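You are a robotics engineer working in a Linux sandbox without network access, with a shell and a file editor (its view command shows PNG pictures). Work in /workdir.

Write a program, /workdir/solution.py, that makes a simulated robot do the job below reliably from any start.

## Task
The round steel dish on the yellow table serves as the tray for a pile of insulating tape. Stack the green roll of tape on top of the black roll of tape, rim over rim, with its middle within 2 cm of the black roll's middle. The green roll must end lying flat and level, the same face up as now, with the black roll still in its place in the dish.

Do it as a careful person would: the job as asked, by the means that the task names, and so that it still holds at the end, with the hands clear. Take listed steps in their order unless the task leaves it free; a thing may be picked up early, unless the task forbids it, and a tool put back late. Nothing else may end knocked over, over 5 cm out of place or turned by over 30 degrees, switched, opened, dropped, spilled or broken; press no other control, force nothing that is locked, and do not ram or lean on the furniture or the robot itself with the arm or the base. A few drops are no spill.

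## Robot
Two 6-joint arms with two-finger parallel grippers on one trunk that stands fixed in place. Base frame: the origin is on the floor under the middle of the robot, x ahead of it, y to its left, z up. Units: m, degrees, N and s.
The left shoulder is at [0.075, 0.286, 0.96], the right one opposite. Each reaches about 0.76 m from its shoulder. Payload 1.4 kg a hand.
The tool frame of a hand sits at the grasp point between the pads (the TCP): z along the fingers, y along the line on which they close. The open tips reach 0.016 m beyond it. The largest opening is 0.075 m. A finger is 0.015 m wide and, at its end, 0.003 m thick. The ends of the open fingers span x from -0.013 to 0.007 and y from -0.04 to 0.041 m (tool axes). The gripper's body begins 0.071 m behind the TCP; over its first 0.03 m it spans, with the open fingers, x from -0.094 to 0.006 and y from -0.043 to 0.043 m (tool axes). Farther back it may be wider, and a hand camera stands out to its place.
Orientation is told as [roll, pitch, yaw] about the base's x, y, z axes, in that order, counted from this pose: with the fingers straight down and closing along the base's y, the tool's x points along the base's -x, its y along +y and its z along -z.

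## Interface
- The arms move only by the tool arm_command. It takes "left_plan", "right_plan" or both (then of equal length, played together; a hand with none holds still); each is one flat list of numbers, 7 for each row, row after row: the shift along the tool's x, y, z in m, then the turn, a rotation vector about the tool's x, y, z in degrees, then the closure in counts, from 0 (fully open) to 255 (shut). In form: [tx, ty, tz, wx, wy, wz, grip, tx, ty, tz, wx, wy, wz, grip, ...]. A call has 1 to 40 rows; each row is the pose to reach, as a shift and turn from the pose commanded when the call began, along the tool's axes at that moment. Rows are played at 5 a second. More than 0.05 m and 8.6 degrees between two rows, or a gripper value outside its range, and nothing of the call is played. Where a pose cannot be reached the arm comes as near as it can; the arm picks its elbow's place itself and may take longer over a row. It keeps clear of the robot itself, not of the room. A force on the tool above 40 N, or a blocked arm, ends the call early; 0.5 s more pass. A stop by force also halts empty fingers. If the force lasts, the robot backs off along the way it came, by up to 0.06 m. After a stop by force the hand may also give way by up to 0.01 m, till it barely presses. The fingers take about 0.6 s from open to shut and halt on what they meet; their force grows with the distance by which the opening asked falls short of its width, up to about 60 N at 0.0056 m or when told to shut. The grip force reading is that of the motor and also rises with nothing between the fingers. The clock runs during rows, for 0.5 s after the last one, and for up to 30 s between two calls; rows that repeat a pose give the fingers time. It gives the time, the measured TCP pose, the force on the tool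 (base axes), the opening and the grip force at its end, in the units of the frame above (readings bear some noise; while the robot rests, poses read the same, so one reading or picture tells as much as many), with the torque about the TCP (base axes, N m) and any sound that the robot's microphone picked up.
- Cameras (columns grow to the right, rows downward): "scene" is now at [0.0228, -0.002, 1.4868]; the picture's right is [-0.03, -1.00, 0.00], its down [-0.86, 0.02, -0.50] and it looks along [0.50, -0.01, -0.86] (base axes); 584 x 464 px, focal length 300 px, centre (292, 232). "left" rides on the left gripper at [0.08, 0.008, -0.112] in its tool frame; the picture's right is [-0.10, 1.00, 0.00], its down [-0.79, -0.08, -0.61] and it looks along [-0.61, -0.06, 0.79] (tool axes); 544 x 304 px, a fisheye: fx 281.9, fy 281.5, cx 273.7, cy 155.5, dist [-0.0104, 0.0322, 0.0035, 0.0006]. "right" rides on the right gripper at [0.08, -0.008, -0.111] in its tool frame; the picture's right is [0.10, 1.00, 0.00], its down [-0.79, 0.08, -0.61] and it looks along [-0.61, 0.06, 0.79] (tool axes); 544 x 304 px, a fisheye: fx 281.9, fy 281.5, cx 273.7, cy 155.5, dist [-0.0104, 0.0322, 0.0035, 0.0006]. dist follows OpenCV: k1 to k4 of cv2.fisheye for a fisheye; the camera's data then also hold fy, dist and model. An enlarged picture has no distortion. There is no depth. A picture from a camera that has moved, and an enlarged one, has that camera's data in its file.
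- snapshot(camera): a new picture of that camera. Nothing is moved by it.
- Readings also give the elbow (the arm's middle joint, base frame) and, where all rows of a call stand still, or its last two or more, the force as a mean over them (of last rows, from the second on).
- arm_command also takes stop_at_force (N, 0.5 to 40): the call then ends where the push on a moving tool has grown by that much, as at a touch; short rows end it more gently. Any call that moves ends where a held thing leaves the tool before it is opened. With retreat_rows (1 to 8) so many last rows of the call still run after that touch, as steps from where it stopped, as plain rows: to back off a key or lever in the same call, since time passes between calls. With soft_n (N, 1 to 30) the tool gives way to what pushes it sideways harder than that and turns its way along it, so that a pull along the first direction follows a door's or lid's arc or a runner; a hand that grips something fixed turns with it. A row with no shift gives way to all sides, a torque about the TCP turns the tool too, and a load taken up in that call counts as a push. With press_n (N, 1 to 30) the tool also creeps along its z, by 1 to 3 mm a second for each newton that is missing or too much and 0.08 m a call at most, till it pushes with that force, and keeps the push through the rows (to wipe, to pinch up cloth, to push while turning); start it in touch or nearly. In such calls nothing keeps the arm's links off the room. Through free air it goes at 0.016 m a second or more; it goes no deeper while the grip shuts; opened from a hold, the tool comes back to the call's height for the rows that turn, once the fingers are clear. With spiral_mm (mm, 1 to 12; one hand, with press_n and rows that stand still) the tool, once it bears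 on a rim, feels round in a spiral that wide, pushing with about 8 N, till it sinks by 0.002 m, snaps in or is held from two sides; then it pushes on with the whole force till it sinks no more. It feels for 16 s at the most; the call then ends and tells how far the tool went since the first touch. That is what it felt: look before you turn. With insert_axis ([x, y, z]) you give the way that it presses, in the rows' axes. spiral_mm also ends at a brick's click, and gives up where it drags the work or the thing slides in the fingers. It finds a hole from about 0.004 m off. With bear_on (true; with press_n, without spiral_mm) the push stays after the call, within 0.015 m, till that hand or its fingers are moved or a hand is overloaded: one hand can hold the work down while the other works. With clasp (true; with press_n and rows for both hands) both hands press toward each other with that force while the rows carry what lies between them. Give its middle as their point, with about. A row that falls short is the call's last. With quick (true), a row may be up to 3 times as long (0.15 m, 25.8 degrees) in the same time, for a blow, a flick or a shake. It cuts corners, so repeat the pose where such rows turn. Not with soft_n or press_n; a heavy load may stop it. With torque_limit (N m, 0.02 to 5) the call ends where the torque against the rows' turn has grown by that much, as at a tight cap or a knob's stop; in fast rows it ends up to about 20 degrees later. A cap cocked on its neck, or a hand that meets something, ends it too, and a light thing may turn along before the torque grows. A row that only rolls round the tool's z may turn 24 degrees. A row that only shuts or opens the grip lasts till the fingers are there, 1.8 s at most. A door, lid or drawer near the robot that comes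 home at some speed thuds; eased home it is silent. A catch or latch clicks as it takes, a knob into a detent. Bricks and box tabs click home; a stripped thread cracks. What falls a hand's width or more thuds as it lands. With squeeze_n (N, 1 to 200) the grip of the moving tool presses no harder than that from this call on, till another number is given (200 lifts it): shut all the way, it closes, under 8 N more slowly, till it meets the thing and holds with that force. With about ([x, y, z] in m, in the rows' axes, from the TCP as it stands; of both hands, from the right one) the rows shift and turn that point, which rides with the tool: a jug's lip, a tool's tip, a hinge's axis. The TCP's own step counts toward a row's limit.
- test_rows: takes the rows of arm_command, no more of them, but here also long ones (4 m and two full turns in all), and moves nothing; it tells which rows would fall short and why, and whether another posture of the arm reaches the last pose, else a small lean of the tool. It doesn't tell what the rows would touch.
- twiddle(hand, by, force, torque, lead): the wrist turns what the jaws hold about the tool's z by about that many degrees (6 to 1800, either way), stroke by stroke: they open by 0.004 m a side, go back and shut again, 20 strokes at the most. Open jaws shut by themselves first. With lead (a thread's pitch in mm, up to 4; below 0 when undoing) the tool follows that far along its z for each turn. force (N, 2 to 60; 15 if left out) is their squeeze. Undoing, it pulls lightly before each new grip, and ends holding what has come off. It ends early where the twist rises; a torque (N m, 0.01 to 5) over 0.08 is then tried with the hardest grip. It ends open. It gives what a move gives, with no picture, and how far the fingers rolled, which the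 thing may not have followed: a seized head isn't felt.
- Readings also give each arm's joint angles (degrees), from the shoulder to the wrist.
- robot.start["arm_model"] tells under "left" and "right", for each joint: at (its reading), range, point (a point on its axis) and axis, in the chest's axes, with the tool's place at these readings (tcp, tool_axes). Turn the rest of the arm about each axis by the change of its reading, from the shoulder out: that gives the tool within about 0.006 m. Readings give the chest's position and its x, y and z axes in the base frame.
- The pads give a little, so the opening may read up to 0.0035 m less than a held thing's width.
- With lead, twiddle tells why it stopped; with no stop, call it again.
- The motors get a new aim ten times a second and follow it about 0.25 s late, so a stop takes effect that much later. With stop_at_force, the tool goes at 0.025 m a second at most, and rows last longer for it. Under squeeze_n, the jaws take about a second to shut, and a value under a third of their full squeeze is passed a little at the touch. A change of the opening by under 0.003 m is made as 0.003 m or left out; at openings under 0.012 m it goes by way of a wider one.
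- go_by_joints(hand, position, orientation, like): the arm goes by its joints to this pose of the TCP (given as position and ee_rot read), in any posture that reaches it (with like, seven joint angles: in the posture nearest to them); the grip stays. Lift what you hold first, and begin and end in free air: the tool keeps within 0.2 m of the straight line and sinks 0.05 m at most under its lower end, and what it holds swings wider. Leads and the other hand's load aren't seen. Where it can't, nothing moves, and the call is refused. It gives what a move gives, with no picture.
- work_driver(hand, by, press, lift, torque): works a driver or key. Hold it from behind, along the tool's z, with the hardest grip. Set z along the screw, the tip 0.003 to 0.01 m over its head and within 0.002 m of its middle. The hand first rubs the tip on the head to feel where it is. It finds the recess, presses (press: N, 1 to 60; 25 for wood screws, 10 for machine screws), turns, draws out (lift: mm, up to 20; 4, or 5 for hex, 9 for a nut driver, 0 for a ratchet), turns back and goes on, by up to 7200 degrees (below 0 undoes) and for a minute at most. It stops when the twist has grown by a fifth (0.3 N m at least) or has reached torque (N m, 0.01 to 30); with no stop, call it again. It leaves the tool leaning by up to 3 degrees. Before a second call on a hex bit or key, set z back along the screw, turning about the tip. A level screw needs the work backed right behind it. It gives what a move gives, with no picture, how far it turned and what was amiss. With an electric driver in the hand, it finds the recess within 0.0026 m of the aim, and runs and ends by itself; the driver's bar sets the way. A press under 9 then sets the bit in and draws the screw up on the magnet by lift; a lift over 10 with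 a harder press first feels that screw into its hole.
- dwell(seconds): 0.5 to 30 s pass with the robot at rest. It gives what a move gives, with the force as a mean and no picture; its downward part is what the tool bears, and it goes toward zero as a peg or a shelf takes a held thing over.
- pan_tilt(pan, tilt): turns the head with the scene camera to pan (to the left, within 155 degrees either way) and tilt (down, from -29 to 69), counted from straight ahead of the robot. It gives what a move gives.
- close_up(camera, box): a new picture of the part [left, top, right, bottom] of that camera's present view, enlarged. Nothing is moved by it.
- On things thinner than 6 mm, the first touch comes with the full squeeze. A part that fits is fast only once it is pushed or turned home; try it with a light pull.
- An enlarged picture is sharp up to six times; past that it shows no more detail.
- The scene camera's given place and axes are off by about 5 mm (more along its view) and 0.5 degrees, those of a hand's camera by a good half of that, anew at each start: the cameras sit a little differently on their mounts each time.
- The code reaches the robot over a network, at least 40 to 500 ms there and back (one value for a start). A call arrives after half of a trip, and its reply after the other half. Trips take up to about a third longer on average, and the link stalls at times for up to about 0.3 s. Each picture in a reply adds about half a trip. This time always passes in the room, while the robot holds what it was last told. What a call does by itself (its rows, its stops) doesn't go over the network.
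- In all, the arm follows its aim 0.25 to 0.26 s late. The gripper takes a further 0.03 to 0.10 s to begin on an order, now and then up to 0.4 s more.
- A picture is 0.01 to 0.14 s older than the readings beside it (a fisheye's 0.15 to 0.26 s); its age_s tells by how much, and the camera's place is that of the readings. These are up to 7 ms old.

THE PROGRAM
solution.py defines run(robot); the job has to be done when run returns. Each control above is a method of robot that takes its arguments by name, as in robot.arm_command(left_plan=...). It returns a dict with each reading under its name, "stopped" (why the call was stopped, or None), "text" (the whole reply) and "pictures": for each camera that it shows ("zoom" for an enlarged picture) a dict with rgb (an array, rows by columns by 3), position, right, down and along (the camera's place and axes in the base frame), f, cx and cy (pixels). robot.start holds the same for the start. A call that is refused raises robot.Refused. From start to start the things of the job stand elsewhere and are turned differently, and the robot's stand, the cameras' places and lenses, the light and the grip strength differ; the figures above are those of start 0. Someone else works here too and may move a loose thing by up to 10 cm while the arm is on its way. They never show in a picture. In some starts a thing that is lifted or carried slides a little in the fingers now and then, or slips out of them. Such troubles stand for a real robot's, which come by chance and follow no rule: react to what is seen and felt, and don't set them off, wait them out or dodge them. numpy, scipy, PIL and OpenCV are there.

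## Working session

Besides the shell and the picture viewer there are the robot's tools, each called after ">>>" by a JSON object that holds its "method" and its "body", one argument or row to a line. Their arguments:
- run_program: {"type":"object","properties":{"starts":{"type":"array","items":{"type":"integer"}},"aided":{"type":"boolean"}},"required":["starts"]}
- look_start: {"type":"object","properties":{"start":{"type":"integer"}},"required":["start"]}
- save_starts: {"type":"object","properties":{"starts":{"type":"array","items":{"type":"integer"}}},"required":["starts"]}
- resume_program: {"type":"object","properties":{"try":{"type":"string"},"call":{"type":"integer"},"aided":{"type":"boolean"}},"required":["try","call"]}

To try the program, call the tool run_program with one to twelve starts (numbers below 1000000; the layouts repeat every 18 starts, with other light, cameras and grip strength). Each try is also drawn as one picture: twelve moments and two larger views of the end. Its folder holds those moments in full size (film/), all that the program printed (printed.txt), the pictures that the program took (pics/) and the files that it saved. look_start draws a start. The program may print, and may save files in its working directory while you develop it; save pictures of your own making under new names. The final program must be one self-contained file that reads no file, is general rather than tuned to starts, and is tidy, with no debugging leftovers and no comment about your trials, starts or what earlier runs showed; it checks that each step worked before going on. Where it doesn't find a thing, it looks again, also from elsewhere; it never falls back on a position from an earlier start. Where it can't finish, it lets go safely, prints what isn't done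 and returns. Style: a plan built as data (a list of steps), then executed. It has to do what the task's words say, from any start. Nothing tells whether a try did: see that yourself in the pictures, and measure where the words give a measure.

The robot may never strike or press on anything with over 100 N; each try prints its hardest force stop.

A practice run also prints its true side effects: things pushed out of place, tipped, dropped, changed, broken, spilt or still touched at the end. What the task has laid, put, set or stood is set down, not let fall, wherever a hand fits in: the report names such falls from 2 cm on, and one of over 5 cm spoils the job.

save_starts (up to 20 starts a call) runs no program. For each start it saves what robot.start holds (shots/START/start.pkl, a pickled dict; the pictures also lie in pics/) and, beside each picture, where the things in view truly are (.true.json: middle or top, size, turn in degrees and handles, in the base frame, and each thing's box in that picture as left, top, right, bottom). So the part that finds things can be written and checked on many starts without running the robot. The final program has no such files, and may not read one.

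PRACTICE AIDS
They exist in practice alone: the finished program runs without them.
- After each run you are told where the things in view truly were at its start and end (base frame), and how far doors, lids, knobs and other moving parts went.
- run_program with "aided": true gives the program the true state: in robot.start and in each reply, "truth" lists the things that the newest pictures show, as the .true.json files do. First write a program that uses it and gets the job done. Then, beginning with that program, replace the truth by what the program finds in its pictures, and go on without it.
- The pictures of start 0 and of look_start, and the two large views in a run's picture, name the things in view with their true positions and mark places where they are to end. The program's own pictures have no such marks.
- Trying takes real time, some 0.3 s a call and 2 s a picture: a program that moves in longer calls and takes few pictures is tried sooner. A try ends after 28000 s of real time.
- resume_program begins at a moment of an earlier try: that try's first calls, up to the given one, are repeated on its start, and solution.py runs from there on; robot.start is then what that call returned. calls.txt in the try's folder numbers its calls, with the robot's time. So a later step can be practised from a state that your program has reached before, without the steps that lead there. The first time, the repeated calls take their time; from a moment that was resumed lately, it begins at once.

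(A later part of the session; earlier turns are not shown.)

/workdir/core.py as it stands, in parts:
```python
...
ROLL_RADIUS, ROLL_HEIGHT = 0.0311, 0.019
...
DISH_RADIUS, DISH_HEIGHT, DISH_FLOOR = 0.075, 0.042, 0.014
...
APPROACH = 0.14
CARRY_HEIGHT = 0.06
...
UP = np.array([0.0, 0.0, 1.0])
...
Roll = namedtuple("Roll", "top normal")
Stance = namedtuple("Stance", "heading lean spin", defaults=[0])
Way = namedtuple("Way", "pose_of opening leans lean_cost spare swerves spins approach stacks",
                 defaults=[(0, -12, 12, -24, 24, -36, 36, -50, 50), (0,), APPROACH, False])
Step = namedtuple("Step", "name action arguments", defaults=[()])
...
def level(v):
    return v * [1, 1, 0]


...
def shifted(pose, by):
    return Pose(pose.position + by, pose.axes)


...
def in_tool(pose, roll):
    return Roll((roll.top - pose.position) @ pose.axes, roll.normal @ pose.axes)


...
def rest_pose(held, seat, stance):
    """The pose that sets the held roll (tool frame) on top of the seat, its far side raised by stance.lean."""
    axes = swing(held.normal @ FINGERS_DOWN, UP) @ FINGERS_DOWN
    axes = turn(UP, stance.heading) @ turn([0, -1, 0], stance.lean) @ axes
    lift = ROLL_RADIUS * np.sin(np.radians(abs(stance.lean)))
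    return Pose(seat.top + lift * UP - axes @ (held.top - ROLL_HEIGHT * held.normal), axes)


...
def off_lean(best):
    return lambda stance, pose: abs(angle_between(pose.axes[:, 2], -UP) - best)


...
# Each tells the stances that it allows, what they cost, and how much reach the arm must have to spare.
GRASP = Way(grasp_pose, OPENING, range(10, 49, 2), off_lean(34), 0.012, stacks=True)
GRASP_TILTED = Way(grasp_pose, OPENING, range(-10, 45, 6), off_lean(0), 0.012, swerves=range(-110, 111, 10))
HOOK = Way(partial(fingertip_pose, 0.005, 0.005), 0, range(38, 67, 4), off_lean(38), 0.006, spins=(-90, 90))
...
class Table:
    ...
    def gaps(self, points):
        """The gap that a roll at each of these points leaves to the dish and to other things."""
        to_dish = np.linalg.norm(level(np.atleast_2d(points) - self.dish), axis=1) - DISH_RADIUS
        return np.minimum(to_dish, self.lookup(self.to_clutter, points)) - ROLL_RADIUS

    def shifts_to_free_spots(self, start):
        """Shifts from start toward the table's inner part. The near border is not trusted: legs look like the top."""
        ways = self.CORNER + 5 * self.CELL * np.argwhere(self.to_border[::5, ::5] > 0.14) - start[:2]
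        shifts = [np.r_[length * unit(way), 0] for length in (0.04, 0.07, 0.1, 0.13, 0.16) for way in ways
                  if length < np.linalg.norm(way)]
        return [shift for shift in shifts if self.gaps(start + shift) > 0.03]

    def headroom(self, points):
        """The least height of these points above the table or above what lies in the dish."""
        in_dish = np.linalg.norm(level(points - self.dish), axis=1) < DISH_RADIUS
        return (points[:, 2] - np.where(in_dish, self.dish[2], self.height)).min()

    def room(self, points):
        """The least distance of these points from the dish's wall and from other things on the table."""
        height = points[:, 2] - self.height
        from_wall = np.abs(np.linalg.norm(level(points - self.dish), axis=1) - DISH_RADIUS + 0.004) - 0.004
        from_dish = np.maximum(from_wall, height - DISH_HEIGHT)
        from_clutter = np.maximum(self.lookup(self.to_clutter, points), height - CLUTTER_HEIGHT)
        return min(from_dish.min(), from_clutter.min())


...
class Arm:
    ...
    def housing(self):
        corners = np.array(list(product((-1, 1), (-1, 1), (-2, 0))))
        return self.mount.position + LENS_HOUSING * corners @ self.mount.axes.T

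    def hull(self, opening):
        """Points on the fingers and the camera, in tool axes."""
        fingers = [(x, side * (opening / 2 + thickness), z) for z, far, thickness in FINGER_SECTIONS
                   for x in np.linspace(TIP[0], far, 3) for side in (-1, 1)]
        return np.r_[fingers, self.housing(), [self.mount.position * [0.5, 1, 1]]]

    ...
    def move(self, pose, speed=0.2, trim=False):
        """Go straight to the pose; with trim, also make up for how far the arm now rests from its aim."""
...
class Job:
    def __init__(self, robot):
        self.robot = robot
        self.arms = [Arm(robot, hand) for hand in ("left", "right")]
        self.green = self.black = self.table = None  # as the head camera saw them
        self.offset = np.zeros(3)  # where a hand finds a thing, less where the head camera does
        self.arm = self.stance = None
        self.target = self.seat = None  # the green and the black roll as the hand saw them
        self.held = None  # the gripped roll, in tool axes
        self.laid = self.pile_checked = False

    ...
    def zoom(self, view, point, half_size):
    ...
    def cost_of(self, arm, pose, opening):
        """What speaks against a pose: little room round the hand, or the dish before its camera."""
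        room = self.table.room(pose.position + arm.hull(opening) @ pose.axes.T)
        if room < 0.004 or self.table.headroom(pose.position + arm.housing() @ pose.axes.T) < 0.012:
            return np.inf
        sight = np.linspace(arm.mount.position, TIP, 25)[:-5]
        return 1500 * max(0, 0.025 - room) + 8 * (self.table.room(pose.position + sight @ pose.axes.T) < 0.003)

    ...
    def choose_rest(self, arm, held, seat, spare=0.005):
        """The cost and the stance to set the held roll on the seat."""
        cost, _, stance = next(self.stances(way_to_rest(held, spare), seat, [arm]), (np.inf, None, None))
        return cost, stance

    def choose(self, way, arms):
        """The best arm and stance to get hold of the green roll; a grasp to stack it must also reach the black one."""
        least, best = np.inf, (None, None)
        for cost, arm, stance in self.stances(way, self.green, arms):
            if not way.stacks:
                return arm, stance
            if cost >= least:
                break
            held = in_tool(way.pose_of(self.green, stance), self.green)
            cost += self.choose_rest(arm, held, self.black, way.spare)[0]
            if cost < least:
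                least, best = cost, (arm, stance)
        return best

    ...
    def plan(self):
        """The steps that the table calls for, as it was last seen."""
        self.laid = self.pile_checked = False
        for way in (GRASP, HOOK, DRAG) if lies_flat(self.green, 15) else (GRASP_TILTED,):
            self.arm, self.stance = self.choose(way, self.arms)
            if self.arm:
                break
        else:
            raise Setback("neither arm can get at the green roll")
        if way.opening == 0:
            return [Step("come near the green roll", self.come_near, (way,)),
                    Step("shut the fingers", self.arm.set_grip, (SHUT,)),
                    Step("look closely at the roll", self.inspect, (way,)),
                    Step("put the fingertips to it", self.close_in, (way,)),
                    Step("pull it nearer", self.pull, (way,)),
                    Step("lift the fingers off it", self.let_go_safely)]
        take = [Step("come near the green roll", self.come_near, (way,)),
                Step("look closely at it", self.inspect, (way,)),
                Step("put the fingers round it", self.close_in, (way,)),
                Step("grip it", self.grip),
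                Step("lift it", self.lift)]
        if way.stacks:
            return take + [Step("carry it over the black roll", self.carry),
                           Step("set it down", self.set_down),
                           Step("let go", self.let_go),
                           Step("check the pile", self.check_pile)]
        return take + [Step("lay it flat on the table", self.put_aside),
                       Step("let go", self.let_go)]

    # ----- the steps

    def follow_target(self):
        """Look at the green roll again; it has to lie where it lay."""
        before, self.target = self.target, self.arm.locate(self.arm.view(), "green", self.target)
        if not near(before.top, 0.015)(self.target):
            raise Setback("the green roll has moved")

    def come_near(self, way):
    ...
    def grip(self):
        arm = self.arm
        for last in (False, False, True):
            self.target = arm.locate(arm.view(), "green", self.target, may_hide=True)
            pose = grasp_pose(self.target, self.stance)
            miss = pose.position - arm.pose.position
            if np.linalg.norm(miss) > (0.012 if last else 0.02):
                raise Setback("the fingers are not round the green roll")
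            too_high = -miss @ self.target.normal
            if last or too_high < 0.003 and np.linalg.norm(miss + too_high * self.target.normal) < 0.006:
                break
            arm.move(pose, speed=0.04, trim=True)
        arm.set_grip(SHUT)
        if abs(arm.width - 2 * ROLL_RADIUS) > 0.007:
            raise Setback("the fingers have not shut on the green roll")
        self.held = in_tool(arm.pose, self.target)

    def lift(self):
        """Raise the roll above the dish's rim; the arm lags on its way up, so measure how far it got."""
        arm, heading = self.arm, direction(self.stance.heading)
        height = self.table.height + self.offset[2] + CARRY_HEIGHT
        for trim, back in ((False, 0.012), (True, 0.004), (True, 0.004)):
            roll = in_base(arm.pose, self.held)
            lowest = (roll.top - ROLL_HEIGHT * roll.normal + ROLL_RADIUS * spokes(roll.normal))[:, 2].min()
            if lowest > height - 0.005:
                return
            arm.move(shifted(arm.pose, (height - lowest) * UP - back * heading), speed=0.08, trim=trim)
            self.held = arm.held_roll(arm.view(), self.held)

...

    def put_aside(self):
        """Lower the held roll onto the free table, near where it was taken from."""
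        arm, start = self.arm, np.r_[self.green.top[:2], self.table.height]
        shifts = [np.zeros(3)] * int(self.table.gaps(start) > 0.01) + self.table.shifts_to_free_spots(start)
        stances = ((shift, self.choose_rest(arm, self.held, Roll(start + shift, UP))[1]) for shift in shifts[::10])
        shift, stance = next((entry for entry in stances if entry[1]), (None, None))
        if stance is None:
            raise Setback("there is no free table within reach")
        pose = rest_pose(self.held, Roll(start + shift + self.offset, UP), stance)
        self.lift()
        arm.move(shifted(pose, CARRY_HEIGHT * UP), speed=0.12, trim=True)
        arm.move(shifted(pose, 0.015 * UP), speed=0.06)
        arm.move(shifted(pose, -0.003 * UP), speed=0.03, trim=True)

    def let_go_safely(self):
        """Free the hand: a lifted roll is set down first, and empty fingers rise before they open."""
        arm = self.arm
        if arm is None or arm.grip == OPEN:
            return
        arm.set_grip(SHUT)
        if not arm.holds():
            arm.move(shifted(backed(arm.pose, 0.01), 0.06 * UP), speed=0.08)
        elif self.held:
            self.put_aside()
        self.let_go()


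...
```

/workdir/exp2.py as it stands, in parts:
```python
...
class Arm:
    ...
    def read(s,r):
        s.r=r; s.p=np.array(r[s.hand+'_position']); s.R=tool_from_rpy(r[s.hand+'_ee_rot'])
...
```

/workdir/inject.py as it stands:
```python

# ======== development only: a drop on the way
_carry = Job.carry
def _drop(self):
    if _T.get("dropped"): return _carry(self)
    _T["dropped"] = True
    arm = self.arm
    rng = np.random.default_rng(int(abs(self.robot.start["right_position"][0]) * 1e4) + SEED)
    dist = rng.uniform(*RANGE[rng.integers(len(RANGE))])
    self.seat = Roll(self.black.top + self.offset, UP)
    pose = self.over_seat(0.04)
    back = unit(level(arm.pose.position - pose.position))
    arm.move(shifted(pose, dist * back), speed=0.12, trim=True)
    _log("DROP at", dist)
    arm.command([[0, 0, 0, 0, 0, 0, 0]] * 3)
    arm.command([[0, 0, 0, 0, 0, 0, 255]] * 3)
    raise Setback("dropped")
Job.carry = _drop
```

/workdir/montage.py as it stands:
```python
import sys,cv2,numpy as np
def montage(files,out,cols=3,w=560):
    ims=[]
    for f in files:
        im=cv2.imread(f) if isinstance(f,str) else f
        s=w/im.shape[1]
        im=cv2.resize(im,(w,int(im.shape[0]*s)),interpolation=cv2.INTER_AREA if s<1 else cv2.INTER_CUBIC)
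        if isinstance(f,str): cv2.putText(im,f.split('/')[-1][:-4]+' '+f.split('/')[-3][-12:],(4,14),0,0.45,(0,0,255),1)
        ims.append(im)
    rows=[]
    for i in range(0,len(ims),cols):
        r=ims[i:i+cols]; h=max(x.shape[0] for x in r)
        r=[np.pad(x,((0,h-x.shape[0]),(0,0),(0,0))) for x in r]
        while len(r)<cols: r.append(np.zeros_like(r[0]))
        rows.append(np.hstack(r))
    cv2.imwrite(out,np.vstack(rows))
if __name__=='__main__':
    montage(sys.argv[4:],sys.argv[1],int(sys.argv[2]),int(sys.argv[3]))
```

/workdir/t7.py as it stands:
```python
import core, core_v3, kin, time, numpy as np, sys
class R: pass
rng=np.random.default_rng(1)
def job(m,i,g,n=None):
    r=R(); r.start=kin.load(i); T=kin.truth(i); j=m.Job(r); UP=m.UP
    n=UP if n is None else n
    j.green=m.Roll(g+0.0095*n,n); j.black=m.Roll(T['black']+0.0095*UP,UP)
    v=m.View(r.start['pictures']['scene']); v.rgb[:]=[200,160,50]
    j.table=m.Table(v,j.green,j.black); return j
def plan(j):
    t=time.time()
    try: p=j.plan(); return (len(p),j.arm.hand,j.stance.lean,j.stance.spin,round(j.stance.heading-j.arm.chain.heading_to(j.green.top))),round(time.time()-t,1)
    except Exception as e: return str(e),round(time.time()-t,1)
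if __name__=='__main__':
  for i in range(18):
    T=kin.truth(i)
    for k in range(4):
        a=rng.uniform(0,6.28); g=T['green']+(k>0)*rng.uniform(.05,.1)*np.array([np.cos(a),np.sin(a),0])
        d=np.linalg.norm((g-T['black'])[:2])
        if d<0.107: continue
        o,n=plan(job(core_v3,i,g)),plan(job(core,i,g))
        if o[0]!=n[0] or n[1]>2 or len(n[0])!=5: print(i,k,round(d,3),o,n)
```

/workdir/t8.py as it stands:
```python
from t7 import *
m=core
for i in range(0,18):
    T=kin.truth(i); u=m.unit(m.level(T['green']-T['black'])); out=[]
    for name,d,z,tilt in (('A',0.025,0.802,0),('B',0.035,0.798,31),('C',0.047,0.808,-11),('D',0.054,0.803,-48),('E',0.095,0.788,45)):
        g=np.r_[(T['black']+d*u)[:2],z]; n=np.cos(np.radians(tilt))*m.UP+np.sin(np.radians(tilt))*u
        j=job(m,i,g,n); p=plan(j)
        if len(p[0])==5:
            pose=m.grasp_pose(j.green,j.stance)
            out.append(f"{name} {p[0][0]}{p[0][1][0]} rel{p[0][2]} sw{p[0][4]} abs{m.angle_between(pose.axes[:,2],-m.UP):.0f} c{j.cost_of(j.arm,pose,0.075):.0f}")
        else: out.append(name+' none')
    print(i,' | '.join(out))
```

>>> {"method": "run_program", "body": {
  "starts": [7,8,11,13,15,18],
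  "aided": true
}}

```text
start 7: the program ran to its end; ended at 148 s after 81 calls; force stops 0; side effects: tape tipped; tape is still touched; picture: runs/018_start7/film.png
truly, at the start (base frame, m): insulating tape middle [0.576, -0.114, 0.769], turned 128.0 degrees; insulating tape middle [0.621, 0.072, 0.783], turned -45.0 degrees; masking tape middle [0.441, 0.175, 0.772], turned -45.0 degrees; left table drawer middle [0.371, 0.322, 0.658], slid to 0.0 (shut 0.0, open 0.34); steel parts dish middle [0.621, 0.072, 0.781], turned -45.0 degrees
truly, at the end (base frame, m): insulating tape middle [0.615, 0.012, 0.858], turned 159.0 degrees; insulating tape middle [0.627, 0.081, 0.783], turned -42.0 degrees; steel parts dish middle [0.621, 0.072, 0.781], turned -45.0 degrees; masking tape middle [0.441, 0.175, 0.772], turned -45.0 degrees; right table drawer middle [0.757, -0.064, 0.658], slid to 0.0 (shut 0.0, open 0.34); microfibre towel middle [0.933, 0.259, 0.773], its own corners [[0.967, 0.272, 0.763], [0.835, 0.087, 0.764], [0.906, 0.33, 0.79], [1.042, 0.412, 0.774]], 56% lying open; left table drawer middle [0.371, 0.322, 0.658], slid to 0.0 (shut 0.0, open 0.34); screwdriver middle [0.981, 0.306, 0.784], turned -47.0 degrees
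truly, parts that move: left table drawer slides from 0 (shut) to 340 (open) mm: 0 at the start, 0 to 0 on the way, 0 at the end; socket switch turns from -12 (shut) to 12 (open) degrees: -12 at the start, -12 to -12 on the way, -12 at the end; right table drawer slides from 0 (shut) to 340 (open) mm: 0 at the start, 0 to 0 on the way, 0 at the end; ring clasp turns from 0 (shut) to 70 (open) degrees: 50 at the start, 50 to 50 on the way, 50 at the end
could not look closely at it: the left hand does not see the green roll where it lay
could not carry it over the black roll: dropped
could not lay it flat on the table: there is no free table within reach
could not let go safely: there is no free table within reach
could not let go safely: there is no free table within reach
could not let go safely: there is no free table within reach
could not let go safely: there is no free table within reach
could not let go safely: there is no free table within reach
could not let go safely: there is no free table within reach
could not let go safely: there is no free table within reach
could not let go safely: there is no free table within reach
could not let go safely: there is no free table within reach
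could not let go safely: there is no free table within reach
could not let go safely: there is no free table within reach
could not let go safely: there is no free table within reach
Not done: the green roll is not stacked on the black one.

start 8: the program ran to its end; ended at 76 s after 66 calls; force stops 0; side effects: none; picture: runs/018_start8/film.png
truly, at the start (base frame, m): insulating tape middle [0.53, 0.028, 0.769], turned -143.0 degrees; insulating tape middle [0.433, 0.118, 0.783], turned -45.0 degrees; masking tape middle [0.253, 0.221, 0.772], turned -45.0 degrees; steel parts dish middle [0.433, 0.118, 0.781], turned -45.0 degrees; left table drawer middle [0.3, 0.251, 0.658], slid to 0.0 (shut 0.0, open 0.34); socket switch middle [0.263, 0.507, 0.794], turned to -12.0 degrees (shut -12.0, open 12.0); spinner knob middle [0.571, 0.39, 0.777], turned -45.0 degrees; parts tub middle [0.558, 0.43, 0.78], turned 173.0 degrees
truly, at the end (base frame, m): insulating tape middle [0.435, 0.121, 0.802], turned -128.0 degrees; insulating tape middle [0.434, 0.118, 0.783], turned -45.0 degrees; masking tape middle [0.253, 0.221, 0.772], turned -45.0 degrees; socket switch middle [0.263, 0.507, 0.794], turned to -12.0 degrees (shut -12.0, open 12.0); left table drawer middle [0.3, 0.251, 0.658], slid to 0.0 (shut 0.0, open 0.34); steel parts dish middle [0.433, 0.118, 0.781], turned -45.0 degrees; spinner knob middle [0.571, 0.39, 0.777], turned -45.0 degrees; parts tub middle [0.558, 0.43, 0.78], turned 173.0 degrees; guard nut middle [0.577, 0.453, 0.77], turned -37.0 degrees; off button middle [0.531, 0.596, 0.837], slid to -0.0 (shut 0.0, open 0.007); low speed button middle [0.545, 0.583, 0.839], slid to -0.0 (shut 0.0, open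 0.007); medium speed button middle [0.559, 0.57, 0.841], slid to -0.0 (shut 0.0, open 0.007); high speed button middle [0.573, 0.557, 0.843], slid to -0.0 (shut 0.0, open 0.007)
truly, parts that move: left table drawer slides from 0 (shut) to 340 (open) mm: 0 at the start, 0 to 0 on the way, 0 at the end; socket switch turns from -12 (shut) to 12 (open) degrees: -12 at the start, -12 to -12 on the way, -12 at the end; off button slides from 0 (shut) to 7 (open) mm: -0 at the start, -0 to -0 on the way, -0 at the end; low speed button slides from 0 (shut) to 7 (open) mm: -0 at the start, -0 to -0 on the way, -0 at the end; medium speed button slides from 0 (shut) to 7 (open) mm: -0 at the start, -0 to -0 on the way, -0 at the end; high speed button slides from 0 (shut) to 7 (open) mm: -0 at the start, -0 to -0 on the way, -0 at the end; right table drawer slides from 0 (shut) to 340 (open) mm: 0 at the start, 0 to 0 on the way, 0 at the end; tilt knob turns from -180 (shut) to 90 (open) degrees: -0 at the start, -0 to -0 on the way, -0 at the end
could not carry it over the black roll: dropped
The green roll lies on the black one.

start 11: the program ran to its end; ended at 128 s after 88 calls; force stops 0; side effects: tape tipped; picture: runs/018_start11/film.png
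truly, at the start (base frame, m): insulating tape middle [0.574, -0.095, 0.769], turned 11.0 degrees; insulating tape middle [0.474, 0.219, 0.783], turned -45.0 degrees; steel parts dish middle [0.474, 0.219, 0.781], turned -45.0 degrees; masking tape middle [0.294, 0.321, 0.772], turned -45.0 degrees; left table drawer middle [0.336, 0.357, 0.658], slid to 0.0 (shut 0.0, open 0.34); spinner knob middle [0.607, 0.496, 0.777], turned -45.0 degrees; cover screw middle [0.57, 0.517, 0.767], turned -160.0 degrees; parts tub middle [0.593, 0.536, 0.78], turned 173.0 degrees
truly, at the end (base frame, m): insulating tape middle [0.508, 0.186, 0.805], turned 33.0 degrees; insulating tape middle [0.474, 0.219, 0.783], turned -45.0 degrees; masking tape middle [0.294, 0.321, 0.772], turned -45.0 degrees; steel parts dish middle [0.474, 0.219, 0.781], turned -45.0 degrees; left table drawer middle [0.336, 0.357, 0.658], slid to 0.0 (shut 0.0, open 0.34); socket switch middle [0.298, 0.613, 0.794], turned to -12.0 degrees (shut -12.0, open 12.0); cover screw middle [0.57, 0.517, 0.767], turned -160.0 degrees; spinner knob middle [0.607, 0.496, 0.777], turned -45.0 degrees
truly, parts that move: left table drawer slides from 0 (shut) to 340 (open) mm: 0 at the start, 0 to 0 on the way, 0 at the end; socket switch turns from -12 (shut) to 12 (open) degrees: -12 at the start, -12 to -12 on the way, -12 at the end; right table drawer slides from 0 (shut) to 340 (open) mm: 0 at the start, 0 to 0 on the way, 0 at the end; ring clasp turns from 0 (shut) to 70 (open) degrees: 50 at the start, 50 to 50 on the way, 50 at the end; tilt knob turns from -180 (shut) to 90 (open) degrees: -0 at the start, -0 to -0 on the way, -0 at the end; motor shaft turns from 0 (shut) to 360 (open) degrees: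 0 at the start, 0 to 0 on the way, 0 at the end
could not look closely at it: the left hand does not see the green roll where it lay
could not carry it over the black roll: dropped
could not come near the green roll: the right hand does not see the green roll where it lay
could not come near the green roll: the right hand does not see the green roll where it lay
could not come near the green roll: the right hand does not see the green roll where it lay
could not come near the green roll: the right hand does not see the green roll where it lay
could not come near the green roll: the right hand does not see the green roll where it lay
Not done: the green roll is not stacked on the black one.

start 13: the program ran to its end; ended at 100 s after 84 calls; force stops 0; side effects: none; picture: runs/018_start13/film.png
truly, at the start (base frame, m): insulating tape middle [0.624, -0.037, 0.769], turned 99.0 degrees; insulating tape middle [0.497, 0.144, 0.783], turned -45.0 degrees; masking tape middle [0.317, 0.246, 0.772], turned -45.0 degrees; steel parts dish middle [0.497, 0.144, 0.781], turned -45.0 degrees; left table drawer middle [0.336, 0.357, 0.658], slid to 0.0 (shut 0.0, open 0.34)
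truly, at the end (base frame, m): insulating tape middle [0.497, 0.148, 0.802], turned 109.0 degrees; insulating tape middle [0.497, 0.144, 0.783], turned -45.0 degrees; masking tape middle [0.317, 0.246, 0.772], turned -45.0 degrees; left table drawer middle [0.336, 0.357, 0.658], slid to 0.0 (shut 0.0, open 0.34); socket switch middle [0.299, 0.613, 0.794], turned to -12.0 degrees (shut -12.0, open 12.0); steel parts dish middle [0.497, 0.144, 0.781], turned -45.0 degrees; spinner knob middle [0.607, 0.496, 0.777], turned -45.0 degrees
truly, parts that move: left table drawer slides from 0 (shut) to 340 (open) mm: 0 at the start, 0 to 0 on the way, 0 at the end; socket switch turns from -12 (shut) to 12 (open) degrees: -12 at the start, -12 to -12 on the way, -12 at the end; right table drawer slides from 0 (shut) to 340 (open) mm: 0 at the start, 0 to 0 on the way, 0 at the end; ring clasp turns from 0 (shut) to 70 (open) degrees: 50 at the start, 50 to 50 on the way, 50 at the end
could not put the fingers round it: the right hand does not see the green roll where it lay
could not carry it over the black roll: dropped
The green roll lies on the black one.

start 15: the program ran to its end; ended at 140 s after 69 calls; force stops 0; side effects: tape is still touched; picture: runs/018_start15/film.png
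truly, at the start (base frame, m): insulating tape middle [0.72, -0.185, 0.769], turned -132.0 degrees; insulating tape middle [0.598, 0.095, 0.783], turned -45.0 degrees; masking tape middle [0.418, 0.197, 0.772], turned -45.0 degrees; steel parts dish middle [0.598, 0.095, 0.781], turned -45.0 degrees; left table drawer middle [0.336, 0.357, 0.658], slid to 0.0 (shut 0.0, open 0.34)
truly, at the end (base frame, m): insulating tape middle [0.591, 0.037, 0.844], turned -133.0 degrees; insulating tape middle [0.621, 0.093, 0.783], turned -74.0 degrees; steel parts dish middle [0.599, 0.094, 0.781], turned -47.0 degrees; right table drawer middle [0.721, -0.028, 0.658], slid to 0.0 (shut 0.0, open 0.34); masking tape middle [0.418, 0.197, 0.772], turned -45.0 degrees; microfibre towel middle [0.898, 0.295, 0.773], its own corners [[0.932, 0.307, 0.763], [0.8, 0.122, 0.764], [0.871, 0.365, 0.79], [1.007, 0.448, 0.774]], 56% lying open; ring clasp middle [0.983, -0.014, 0.764], turned to 50.0 degrees (shut 0.0, open 70.0); screwdriver middle [0.945, 0.341, 0.784], turned -47.0 degrees
truly, parts that move: left table drawer slides from 0 (shut) to 340 (open) mm: 0 at the start, 0 to 0 on the way, 0 at the end; socket switch turns from -12 (shut) to 12 (open) degrees: -12 at the start, -12 to -12 on the way, -12 at the end; right table drawer slides from 0 (shut) to 340 (open) mm: 0 at the start, 0 to 0 on the way, 0 at the end; ring clasp turns from 0 (shut) to 70 (open) degrees: 50 at the start, 50 to 50 on the way, 50 at the end; motor shaft turns from 0 (shut) to 360 (open) degrees: 0 at the start, 0 to 0 on the way, 0 at the end; tilt knob turns from -180 (shut) to 90 (open) degrees: -0 at the start, -0 to -0 on the way, -0 at the end
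could not carry it over the black roll: dropped
could not lay it flat on the table: there is no free table within reach
could not let go safely: there is no free table within reach
could not let go safely: there is no free table within reach
could not let go safely: there is no free table within reach
could not let go safely: there is no free table within reach
could not let go safely: there is no free table within reach
could not let go safely: there is no free table within reach
could not let go safely: there is no free table within reach
could not let go safely: there is no free table within reach
could not let go safely: there is no free table within reach
could not let go safely: there is no free table within reach
could not let go safely: there is no free table within reach
could not let go safely: there is no free table within reach
could not let go safely: there is no free table within reach
Not done: the green roll is not stacked on the black one.

start 18: the program ran to its end; ended at 57 s after 60 calls; force stops 0; side effects: tape was dropped, not set down; picture: runs/018_start18/film.png
truly, at the start (base frame, m): insulating tape middle [0.596, -0.158, 0.769], turned 13.0 degrees; insulating tape middle [0.496, 0.126, 0.783], turned -45.0 degrees; masking tape middle [0.316, 0.228, 0.772], turned -45.0 degrees; steel parts dish middle [0.496, 0.126, 0.781], turned -45.0 degrees; left table drawer middle [0.336, 0.286, 0.658], slid to 0.0 (shut 0.0, open 0.34)
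truly, at the end (base frame, m): insulating tape middle [0.507, 0.091, 0.798], turned 46.0 degrees; insulating tape middle [0.496, 0.125, 0.783], turned -45.0 degrees; masking tape middle [0.316, 0.228, 0.772], turned -45.0 degrees; socket switch middle [0.299, 0.542, 0.794], turned to -12.0 degrees (shut -12.0, open 12.0); left table drawer middle [0.336, 0.286, 0.658], slid to 0.0 (shut 0.0, open 0.34); steel parts dish middle [0.496, 0.126, 0.781], turned -45.0 degrees; spinner knob middle [0.607, 0.425, 0.777], turned -45.0 degrees; parts tub middle [0.594, 0.465, 0.78], turned 173.0 degrees; guard nut middle [0.613, 0.488, 0.77], turned -37.0 degrees
truly, parts that move: left table drawer slides from 0 (shut) to 340 (open) mm: 0 at the start, 0 to 0 on the way, 0 at the end; socket switch turns from -12 (shut) to 12 (open) degrees: -12 at the start, -12 to -12 on the way, -12 at the end; right table drawer slides from 0 (shut) to 340 (open) mm: 0 at the start, 0 to 0 on the way, 0 at the end; ring clasp turns from 0 (shut) to 70 (open) degrees: 50 at the start, 50 to 50 on the way, 50 at the end; tilt knob turns from -180 (shut) to 90 (open) degrees: -0 at the start, -0 to -0 on the way, -0 at the end; motor shaft turns from 0 (shut) to 360 (open) degrees: 0 at the start, 0 to 0 on the way, 0 at the end
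could not carry it over the black roll: dropped
neither arm can get at the green roll
neither arm can get at the green roll
neither arm can get at the green roll
neither arm can get at the green roll
neither arm can get at the green roll
Not done: the green roll is not stacked on the black one.
```

```bash
cd /workdir && for s in 7 11 15 18; do echo "=== $s"; sed -n '/DROP/,$p' runs/018_start$s/log.txt | grep -v "STEP\|calib\|grip 0\|SETBACK could\| to \[ *2[56]" | cut -c1-175 | sed -n '1p;5,24p' | awk -v n=$( [ $s = 15 ] && echo 22 || echo 6 ) 'NR<=n'; done; grep "survey green" runs/018_start7/log.txt | tail -1 | cut -c1-150; grep PLAN runs/018_start7/log.txt | tail -1; python3 - <<'E'
import glob
from montage import montage
fs=[]
for s,k in ((11,None),(18,None)):
    z=sorted(glob.glob(f'runs/018_start{s}/pics/*zoom.png'))
    fs+= z[-4:-1] if s==11 else z[-1:]
print(fs)
montage(fs,'m.png',4,330)
E
```

```text
=== 7
DROP at 0.05537869365829815
  #50 survey green [629.9  34.2 808.2] [-1.6 43.4 36.9] black [626.9  79.4 794.2] [0.623, 0.02, 0.803] tilt 50 | [0.621, 0.076, 0.783] tilt 0
PLAN 7 left [55. 44.  0.] swerve 80
  #51 78.1 move l to [560.   52.6 938.9] err [-1.8  2.1  3.6] [-0.2 -0.  -0.2] F [-3.6, 2.0, 0.0] w 0.075 elb 60.6
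  #52 locate green [622.6  28.1 799.4] skew [ 2.1  0.  -2. ] share 0.95 [0.623, 0.02, 0.803] tilt 50 | [0.621, 0.076, 0.783] tilt 0
  #53 80.0 move l to [576.3  43.4 893.1] err [-2.7  3.5  3.1] [-0.3  0.2 -0. ] F [-7.2, 3.2, -1.1] w 0.075 elb 58.5
=== 11
DROP at 0.020720982319274068
  #48 survey green [480.2 162.7 846.6] [ 28.6 -48.9   6.6] black [473.9 219.9 788.6] [0.508, 0.186, 0.805] tilt 90 | [0.474, 0.219, 0.783] tilt 0
PLAN 7 right [-32.3  44.    0. ] swerve -80
  #49 74.8 move r to [487.   56.2 958. ] err [-2.2 -2.6  3.5] [-0.3 -0.1 -0.2] F [-6.2, -3.3, 0.0] w 0.0751 elb 57.0
   SETBACK locate the right hand does not see the green roll where it lay [0.508, 0.186, 0.805] tilt 90 | [0.474, 0.219, 0.783] tilt 0
  #56 survey green [480.4 162.9 846.2] [ 28.9 -48.7   6.3] black [473.9 219.9 788.6] [0.508, 0.186, 0.805] tilt 90 | [0.474, 0.219, 0.783] tilt 0
=== 15
DROP at 0.06150117456925965
  #37 survey green [605.2  48.4 810.2] [-12.5  32.5  45.2] black [586.9  93.2 789.9] [0.619, 0.045, 0.806] tilt 38 | [0.597, 0.098, 0.783] tilt 0
PLAN 7 left [-4.8  8.   0. ] swerve 20
  #38 52.5 move l to [565.5 133.8 922. ] err [-2.6  1.7  2.2] [ 0.5 -0.   0.4] F [-6.5, 1.3, 0.5] w 0.075 elb 65.4
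  #39 locate green [616.1  46.2 809. ] skew [ 0.3 -0.1 -0. ] share 0.89 [0.619, 0.045, 0.806] tilt 38 | [0.597, 0.098, 0.783] tilt 0
  #40 54.1 move l to [579.2 104.1 885.6] err [-1.5  1.8  4.5] [-0.1  0.  -0.1] F [-5.9, 1.6, 0.1] w 0.075 elb 62.0
  #41 locate green [616.7  46.1 809.8] skew [ 0.4  0.  -0.1] share 0.85 [0.619, 0.045, 0.806] tilt 38 | [0.597, 0.098, 0.783] tilt 0
  #42 55.9 move l to [590.3  87.1 864. ] err [-2.1  2.6  4.3] [-0.   0.3 -0.2] F [-7.2, 1.8, -0.2] w 0.075 elb 57.8
  #43 locate green [617.2  46.2 810.3] skew [ 0.3  0.  -0. ] share 0.83 [0.619, 0.045, 0.806] tilt 38 | [0.597, 0.098, 0.783] tilt 0
  #44 58.0 move l to [602.4  68.5 839.7] err [-1.9 -0.1  0.9] [-0.1  0.2 -0.2] F [-7.5, 2.3, 0.9] w 0.075 elb 51.7
  #45 locate green [617.9  45.9 811. ] skew [ 0.3  0.  -0. ] share 0.88 [0.619, 0.045, 0.806] tilt 38 | [0.597, 0.098, 0.783] tilt 0
  #46 60.4 move l to [616.1  47.4 812.8] err [10.1 -1.8 13.7] [-1.  -2.3 -0.2] F [-5.8, 2.1, 1.7] w 0.075 elb 37.1
  #47 locate green [618.2  38.5 816.1] skew [-2.  -0.8  0.4] share 0.89 [0.619, 0.037, 0.811] tilt 40 | [0.62, 0.091, 0.783] tilt 0
  #48 62.0 move l to [616.4  40.  817.9] err [9.6 0.6 8.9] [-1.3 -5.1  0.3] F [3.3, 0.2, 4.4] w 0.0749 elb 44.9
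  #49 locate green [617.4  37.4 816.9] skew [-3.2 -0.5  0.6] share 0.89 [0.619, 0.036, 0.812] tilt 41 | [0.622, 0.089, 0.784] tilt 0
  #50 63.6 move l to [615.6  38.9 818.7] err [6.8 0.5 8.3] [-1.1 -5.5  0.5] F [7.5, -1.3, 3.3] w 0.0749 elb 49.7
  #51 locate green [617.3  37.5 817. ] skew [-3.3 -0.6  0.6] share 0.86 [0.619, 0.036, 0.812] tilt 41 | [0.622, 0.089, 0.784] tilt 0
  #52 grip 255 0.0597 47.3 [0.612, 0.035, 0.811] tilt 36 | [0.622, 0.09, 0.784] tilt 0
  #53 67.4 move l to [603.8  41.5 856.2] err [ -0.9   2.2 -11.1] [0.3 0.9 0.4] F [5.4, -1.5, -1.1] w 0.0597 elb 55.4
  #54 held [ 7.6 -0.1  5.2] lean/roll [16.9 -3.7] base [598.7  39.8 839. ] share 0.77 [0.598, 0.038, 0.832] tilt 35 | [0.621, 0.093, 0.783] tilt 0
  #55 69.3 move l to [599.5  43.9 856. ] err [-2.1  1.4 -3.7] [0.4 1.1 0. ] F [5.5, -0.7, -1.7] w 0.0597 elb 55.5
=== 18
DROP at 0.008843220098685146
  #35 survey green [508.9  89.7 804.6] [  9.5 -27.8  48.9] black [496.2 128.9 792.2] [0.507, 0.091, 0.798] tilt 31 | [0.496, 0.125, 0.783] tilt 0
   SETBACK plan neither arm can get at the green roll [0.507, 0.091, 0.798] tilt 31 | [0.496, 0.125, 0.783] tilt 0
  #40 survey green [508.9  89.6 804.7] [  9.5 -27.8  48.9] black [496.2 128.9 792.2] [0.507, 0.091, 0.798] tilt 31 | [0.496, 0.125, 0.783] tilt 0
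   SETBACK plan neither arm can get at the green roll [0.507, 0.091, 0.798] tilt 31 | [0.496, 0.125, 0.783] tilt 0
  #45 survey green [508.8  89.6 804.8] [  9.5 -27.8  48.8] black [496.2 128.9 792.2] [0.507, 0.091, 0.798] tilt 31 | [0.496, 0.125, 0.783] tilt 0
  #50 survey green [629.9  34.2 808.2] [-1.6 43.4 36.9] black [626.9  79.4 794.2] [0.623, 0.02, 0.803] tilt 50 | [0.621, 0.076, 0.783] tilt 0
PLAN 7 left [55. 44.  0.] swerve 80
['runs/018_start11/pics/101_zoom.png', 'runs/018_start11/pics/106_zoom.png', 'runs/018_start11/pics/107_zoom.png', 'runs/018_start18/pics/067_zoom.png']
```

View /workdir/m.png

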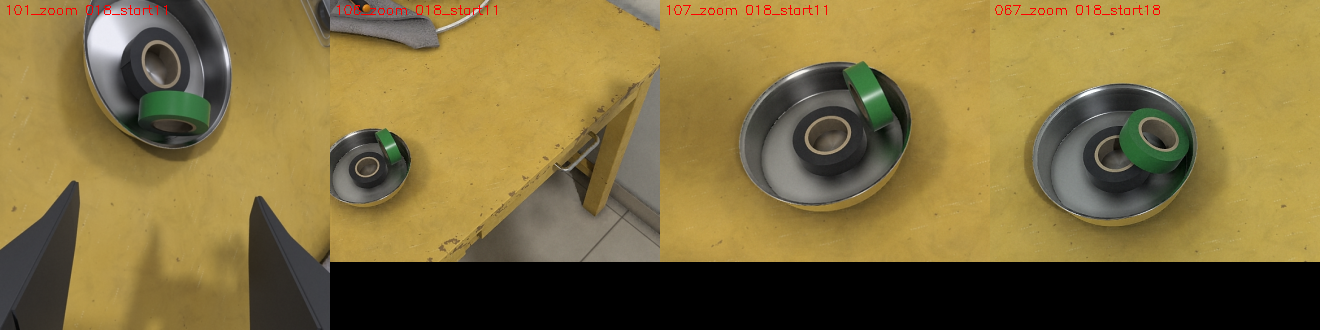

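```bash
cd /workdir && cp core.py core_v4.py && python3 - <<'E'
s=open('core.py').read()
def rep(a,b):
    global s
    assert s.count(a)==1,(a,s.count(a))
    s=s.replace(a,b)
def between(a,b,new):
    global s
    i=s.index(a); j=s.index(b,i); s=s[:i]+new+s[j:]
rep('''spins approach stacks",
                 defaults=[(0, -12, 12, -24, 24, -36, 36, -50, 50), (0,), APPROACH, False])''','''spins approach",
                 defaults=[(0, -12, 12, -24, 24, -36, 36, -50, 50), (0,), APPROACH])''')
rep(''', 0.012, stacks=True)''',''', 0.012)''')
rep('''range(-10, 45, 6), off_lean(0), 0.012,''','''range(-8, 53, 4), off_lean(0), 0.006,''')
rep('''a grasp to stack it must also reach the black one."""''','''a grasp must also reach the black one."""''')
rep('''            if not way.stacks:
''','''            if way.opening == 0:
''')
between('''        take = [Step("come near the green roll"''','    # ----- the steps','''        return [Step("come near the green roll", self.come_near, (way,)),
                Step("look closely at it", self.inspect, (way,)),
                Step("put the fingers round it", self.close_in, (way,)),
                Step("grip it", self.grip),
                Step("lift it", self.lift),
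                Step("carry it over the black roll", self.carry),
                Step("set it down", self.set_down),
                Step("let go", self.let_go),
                Step("check the pile", self.check_pile)]

''')
between('    def put_aside(self):','    def let_go_safely','''    def put_aside(self):
        """Lower the held roll onto free table near where it was taken from, or else back to that very place."""
        arm, start, pose = self.arm, np.r_[self.green.top[:2], self.table.height], self.taken_at
        shifts = [np.zeros(3)] * int(self.table.gaps(start) > 0.01) + self.table.shifts_to_free_spots(start)
        for shift in shifts[::10]:
            stance = self.choose_rest(arm, self.held, Roll(start + shift, UP))[1]
            if stance:
                pose = rest_pose(self.held, Roll(start + shift + self.offset, UP), stance)
                break
        self.lift()
        arm.move(shifted(pose, CARRY_HEIGHT * UP), speed=0.12, trim=True)
        arm.move(shifted(pose, 0.015 * UP), speed=0.06)
        arm.move(shifted(pose, -0.003 * UP), speed=0.03, trim=True)

''')
rep('''        self.held = in_tool(arm.pose, self.target)
''','''        self.held, self.taken_at = in_tool(arm.pose, self.target), arm.pose
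''')
rep('''        self.held = None  # the gripped roll, in tool axes
''','''        self.held = self.taken_at = None  # the gripped roll in tool axes, and the pose in which it was taken
''')
rep('''- DISH_RADIUS + 0.004) - 0.004''','''- DISH_RADIUS + 0.003) - 0.003''')
between('    def headroom(self, points):','    def room(self','''    def headroom(self, points):
        """The least height of these points above the table or above what lies in the dish."""
        in_dish = np.linalg.norm(level(points - self.dish), axis=1) < DISH_RADIUS
        return (points[:, 2] - np.where(in_dish, self.dish[2], self.height)).min()

    def meets_black_roll(self, points):
        over_it = np.linalg.norm(level(points - self.dish), axis=1) < ROLL_RADIUS + 0.004
        return np.any(over_it & (points[:, 2] < self.dish[2] - 0.001))

''')
rep('''        room = self.table.room(pose.position + arm.hull(opening) @ pose.axes.T)
        if room < 0.004 or self.table.headroom(pose.position + arm.housing() @ pose.axes.T) < 0.012:
            return np.inf
''','''        hull, housing = (pose.position + points @ pose.axes.T for points in (arm.hull(opening), arm.housing()))
        room = self.table.room(hull)
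        if room < 0.004 or self.table.headroom(housing) < 0.012 or self.table.meets_black_roll(hull):
            return np.inf
''')
open('core.py','w').write(s)
E
sed -i "s/('A',0.025,0.802,0),/('A',0.025,0.802,0),('b',0.037,0.798,31),/; s/,('E',0.095,0.788,45)//" t8.py; python3 t8.py | sed 's/ c[0-9]*//g; s/ 9/ /g'
```

```text
0 A l rel34 sw-36 abs34 | b l rel40 sw-40 abs9 | B l rel40 sw-40 abs10 | C r rel36 sw0 abs33 | D r rel52 sw30 abs30
1 A l rel34 sw-50 abs34 | b l rel32 sw-40 abs3 | B l rel32 sw-40 abs4 | C r rel36 sw-12 abs34 | D r rel44 sw20 abs28
2 A l rel34 sw-24 abs34 | b l rel32 sw-20 abs3 | B l rel32 sw-30 abs2 | C r rel36 sw0 abs35 | D r rel40 sw40 abs26
3 A l rel42 sw0 abs42 | b none | B none | C r rel38 sw0 abs40 | D r rel52 sw50 abs32
4 A l rel34 sw-24 abs34 | b l rel40 sw-20 abs10 | B l rel40 sw-20 abs10 | C l rel24 sw0 abs34 | D l rel12 sw10 abs58
5 A l rel34 sw-12 abs34 | b l rel44 sw-10 abs14 | B l rel44 sw-10 abs14 | C l rel24 sw12 abs34 | D l rel12 sw20 abs58
6 A r rel34 sw0 abs34 | b l rel32 sw-90 abs1 | B l rel32 sw-90 abs1 | C l rel32 sw0 abs34 | D l rel36 sw60 abs24
7 A l rel34 sw-24 abs34 | b none | B none | C l rel32 sw0 abs36 | D l rel44 sw70 abs24
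8 A l rel34 sw-12 abs34 | b l rel36 sw-10 abs6 | B l rel36 sw-10 abs6 | C r rel32 sw0 abs34 | D r rel32 sw60 abs26
9 A l rel34 sw-36 abs34 | b l rel32 sw-30 abs4 | B l rel32 sw-30 abs4 | C r rel36 sw0 abs35 | D r rel52 sw40 abs27
10 A l rel36 sw-24 abs36 | b none | B none | C l rel32 sw12 abs34 | D l rel44 sw70 abs25
11 A l rel34 sw-50 abs34 | b l rel32 sw-50 abs4 | B l rel32 sw-50 abs4 | C l rel28 sw12 abs34 | D l rel32 sw90 abs27
12 A l rel34 sw-24 abs34 | b l rel40 sw-30 abs9 | B l rel36 sw-30 abs5 | C r rel34 sw0 abs34 | D r rel52 sw50 abs24
13 A l rel34 sw-36 abs34 | b l rel44 sw-30 abs13 | B l rel40 sw-20 abs12 | C r rel36 sw0 abs36 | D r rel48 sw40 abs32
14 A l rel34 sw-24 abs34 | b l rel44 sw-20 abs15 | B l rel44 sw-20 abs15 | C l rel24 sw0 abs34 | D l rel28 sw110 abs30
15 A l rel34 sw-36 abs34 | b none | B none | C l rel26 sw0 abs35 | D l rel36 sw100 abs27
16 A r rel34 sw36 abs34 | b l rel32 sw-40 abs6 | B l rel32 sw-40 abs6 | C r rel36 sw-12 abs33 | D r rel48 sw20 abs26
17 A l rel34 sw0 abs34 | b none | B none | C r rel34 sw12 abs38 | D r rel48 sw80 abs27
```

```bash
cd /workdir && awk 'length>120' core.py; (cat core.py debug.py inject.py; echo "SEED=3; RANGE=[(0.02,0.04),(0.052,0.062)]") > solution.py
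```

```text
(no output)
```

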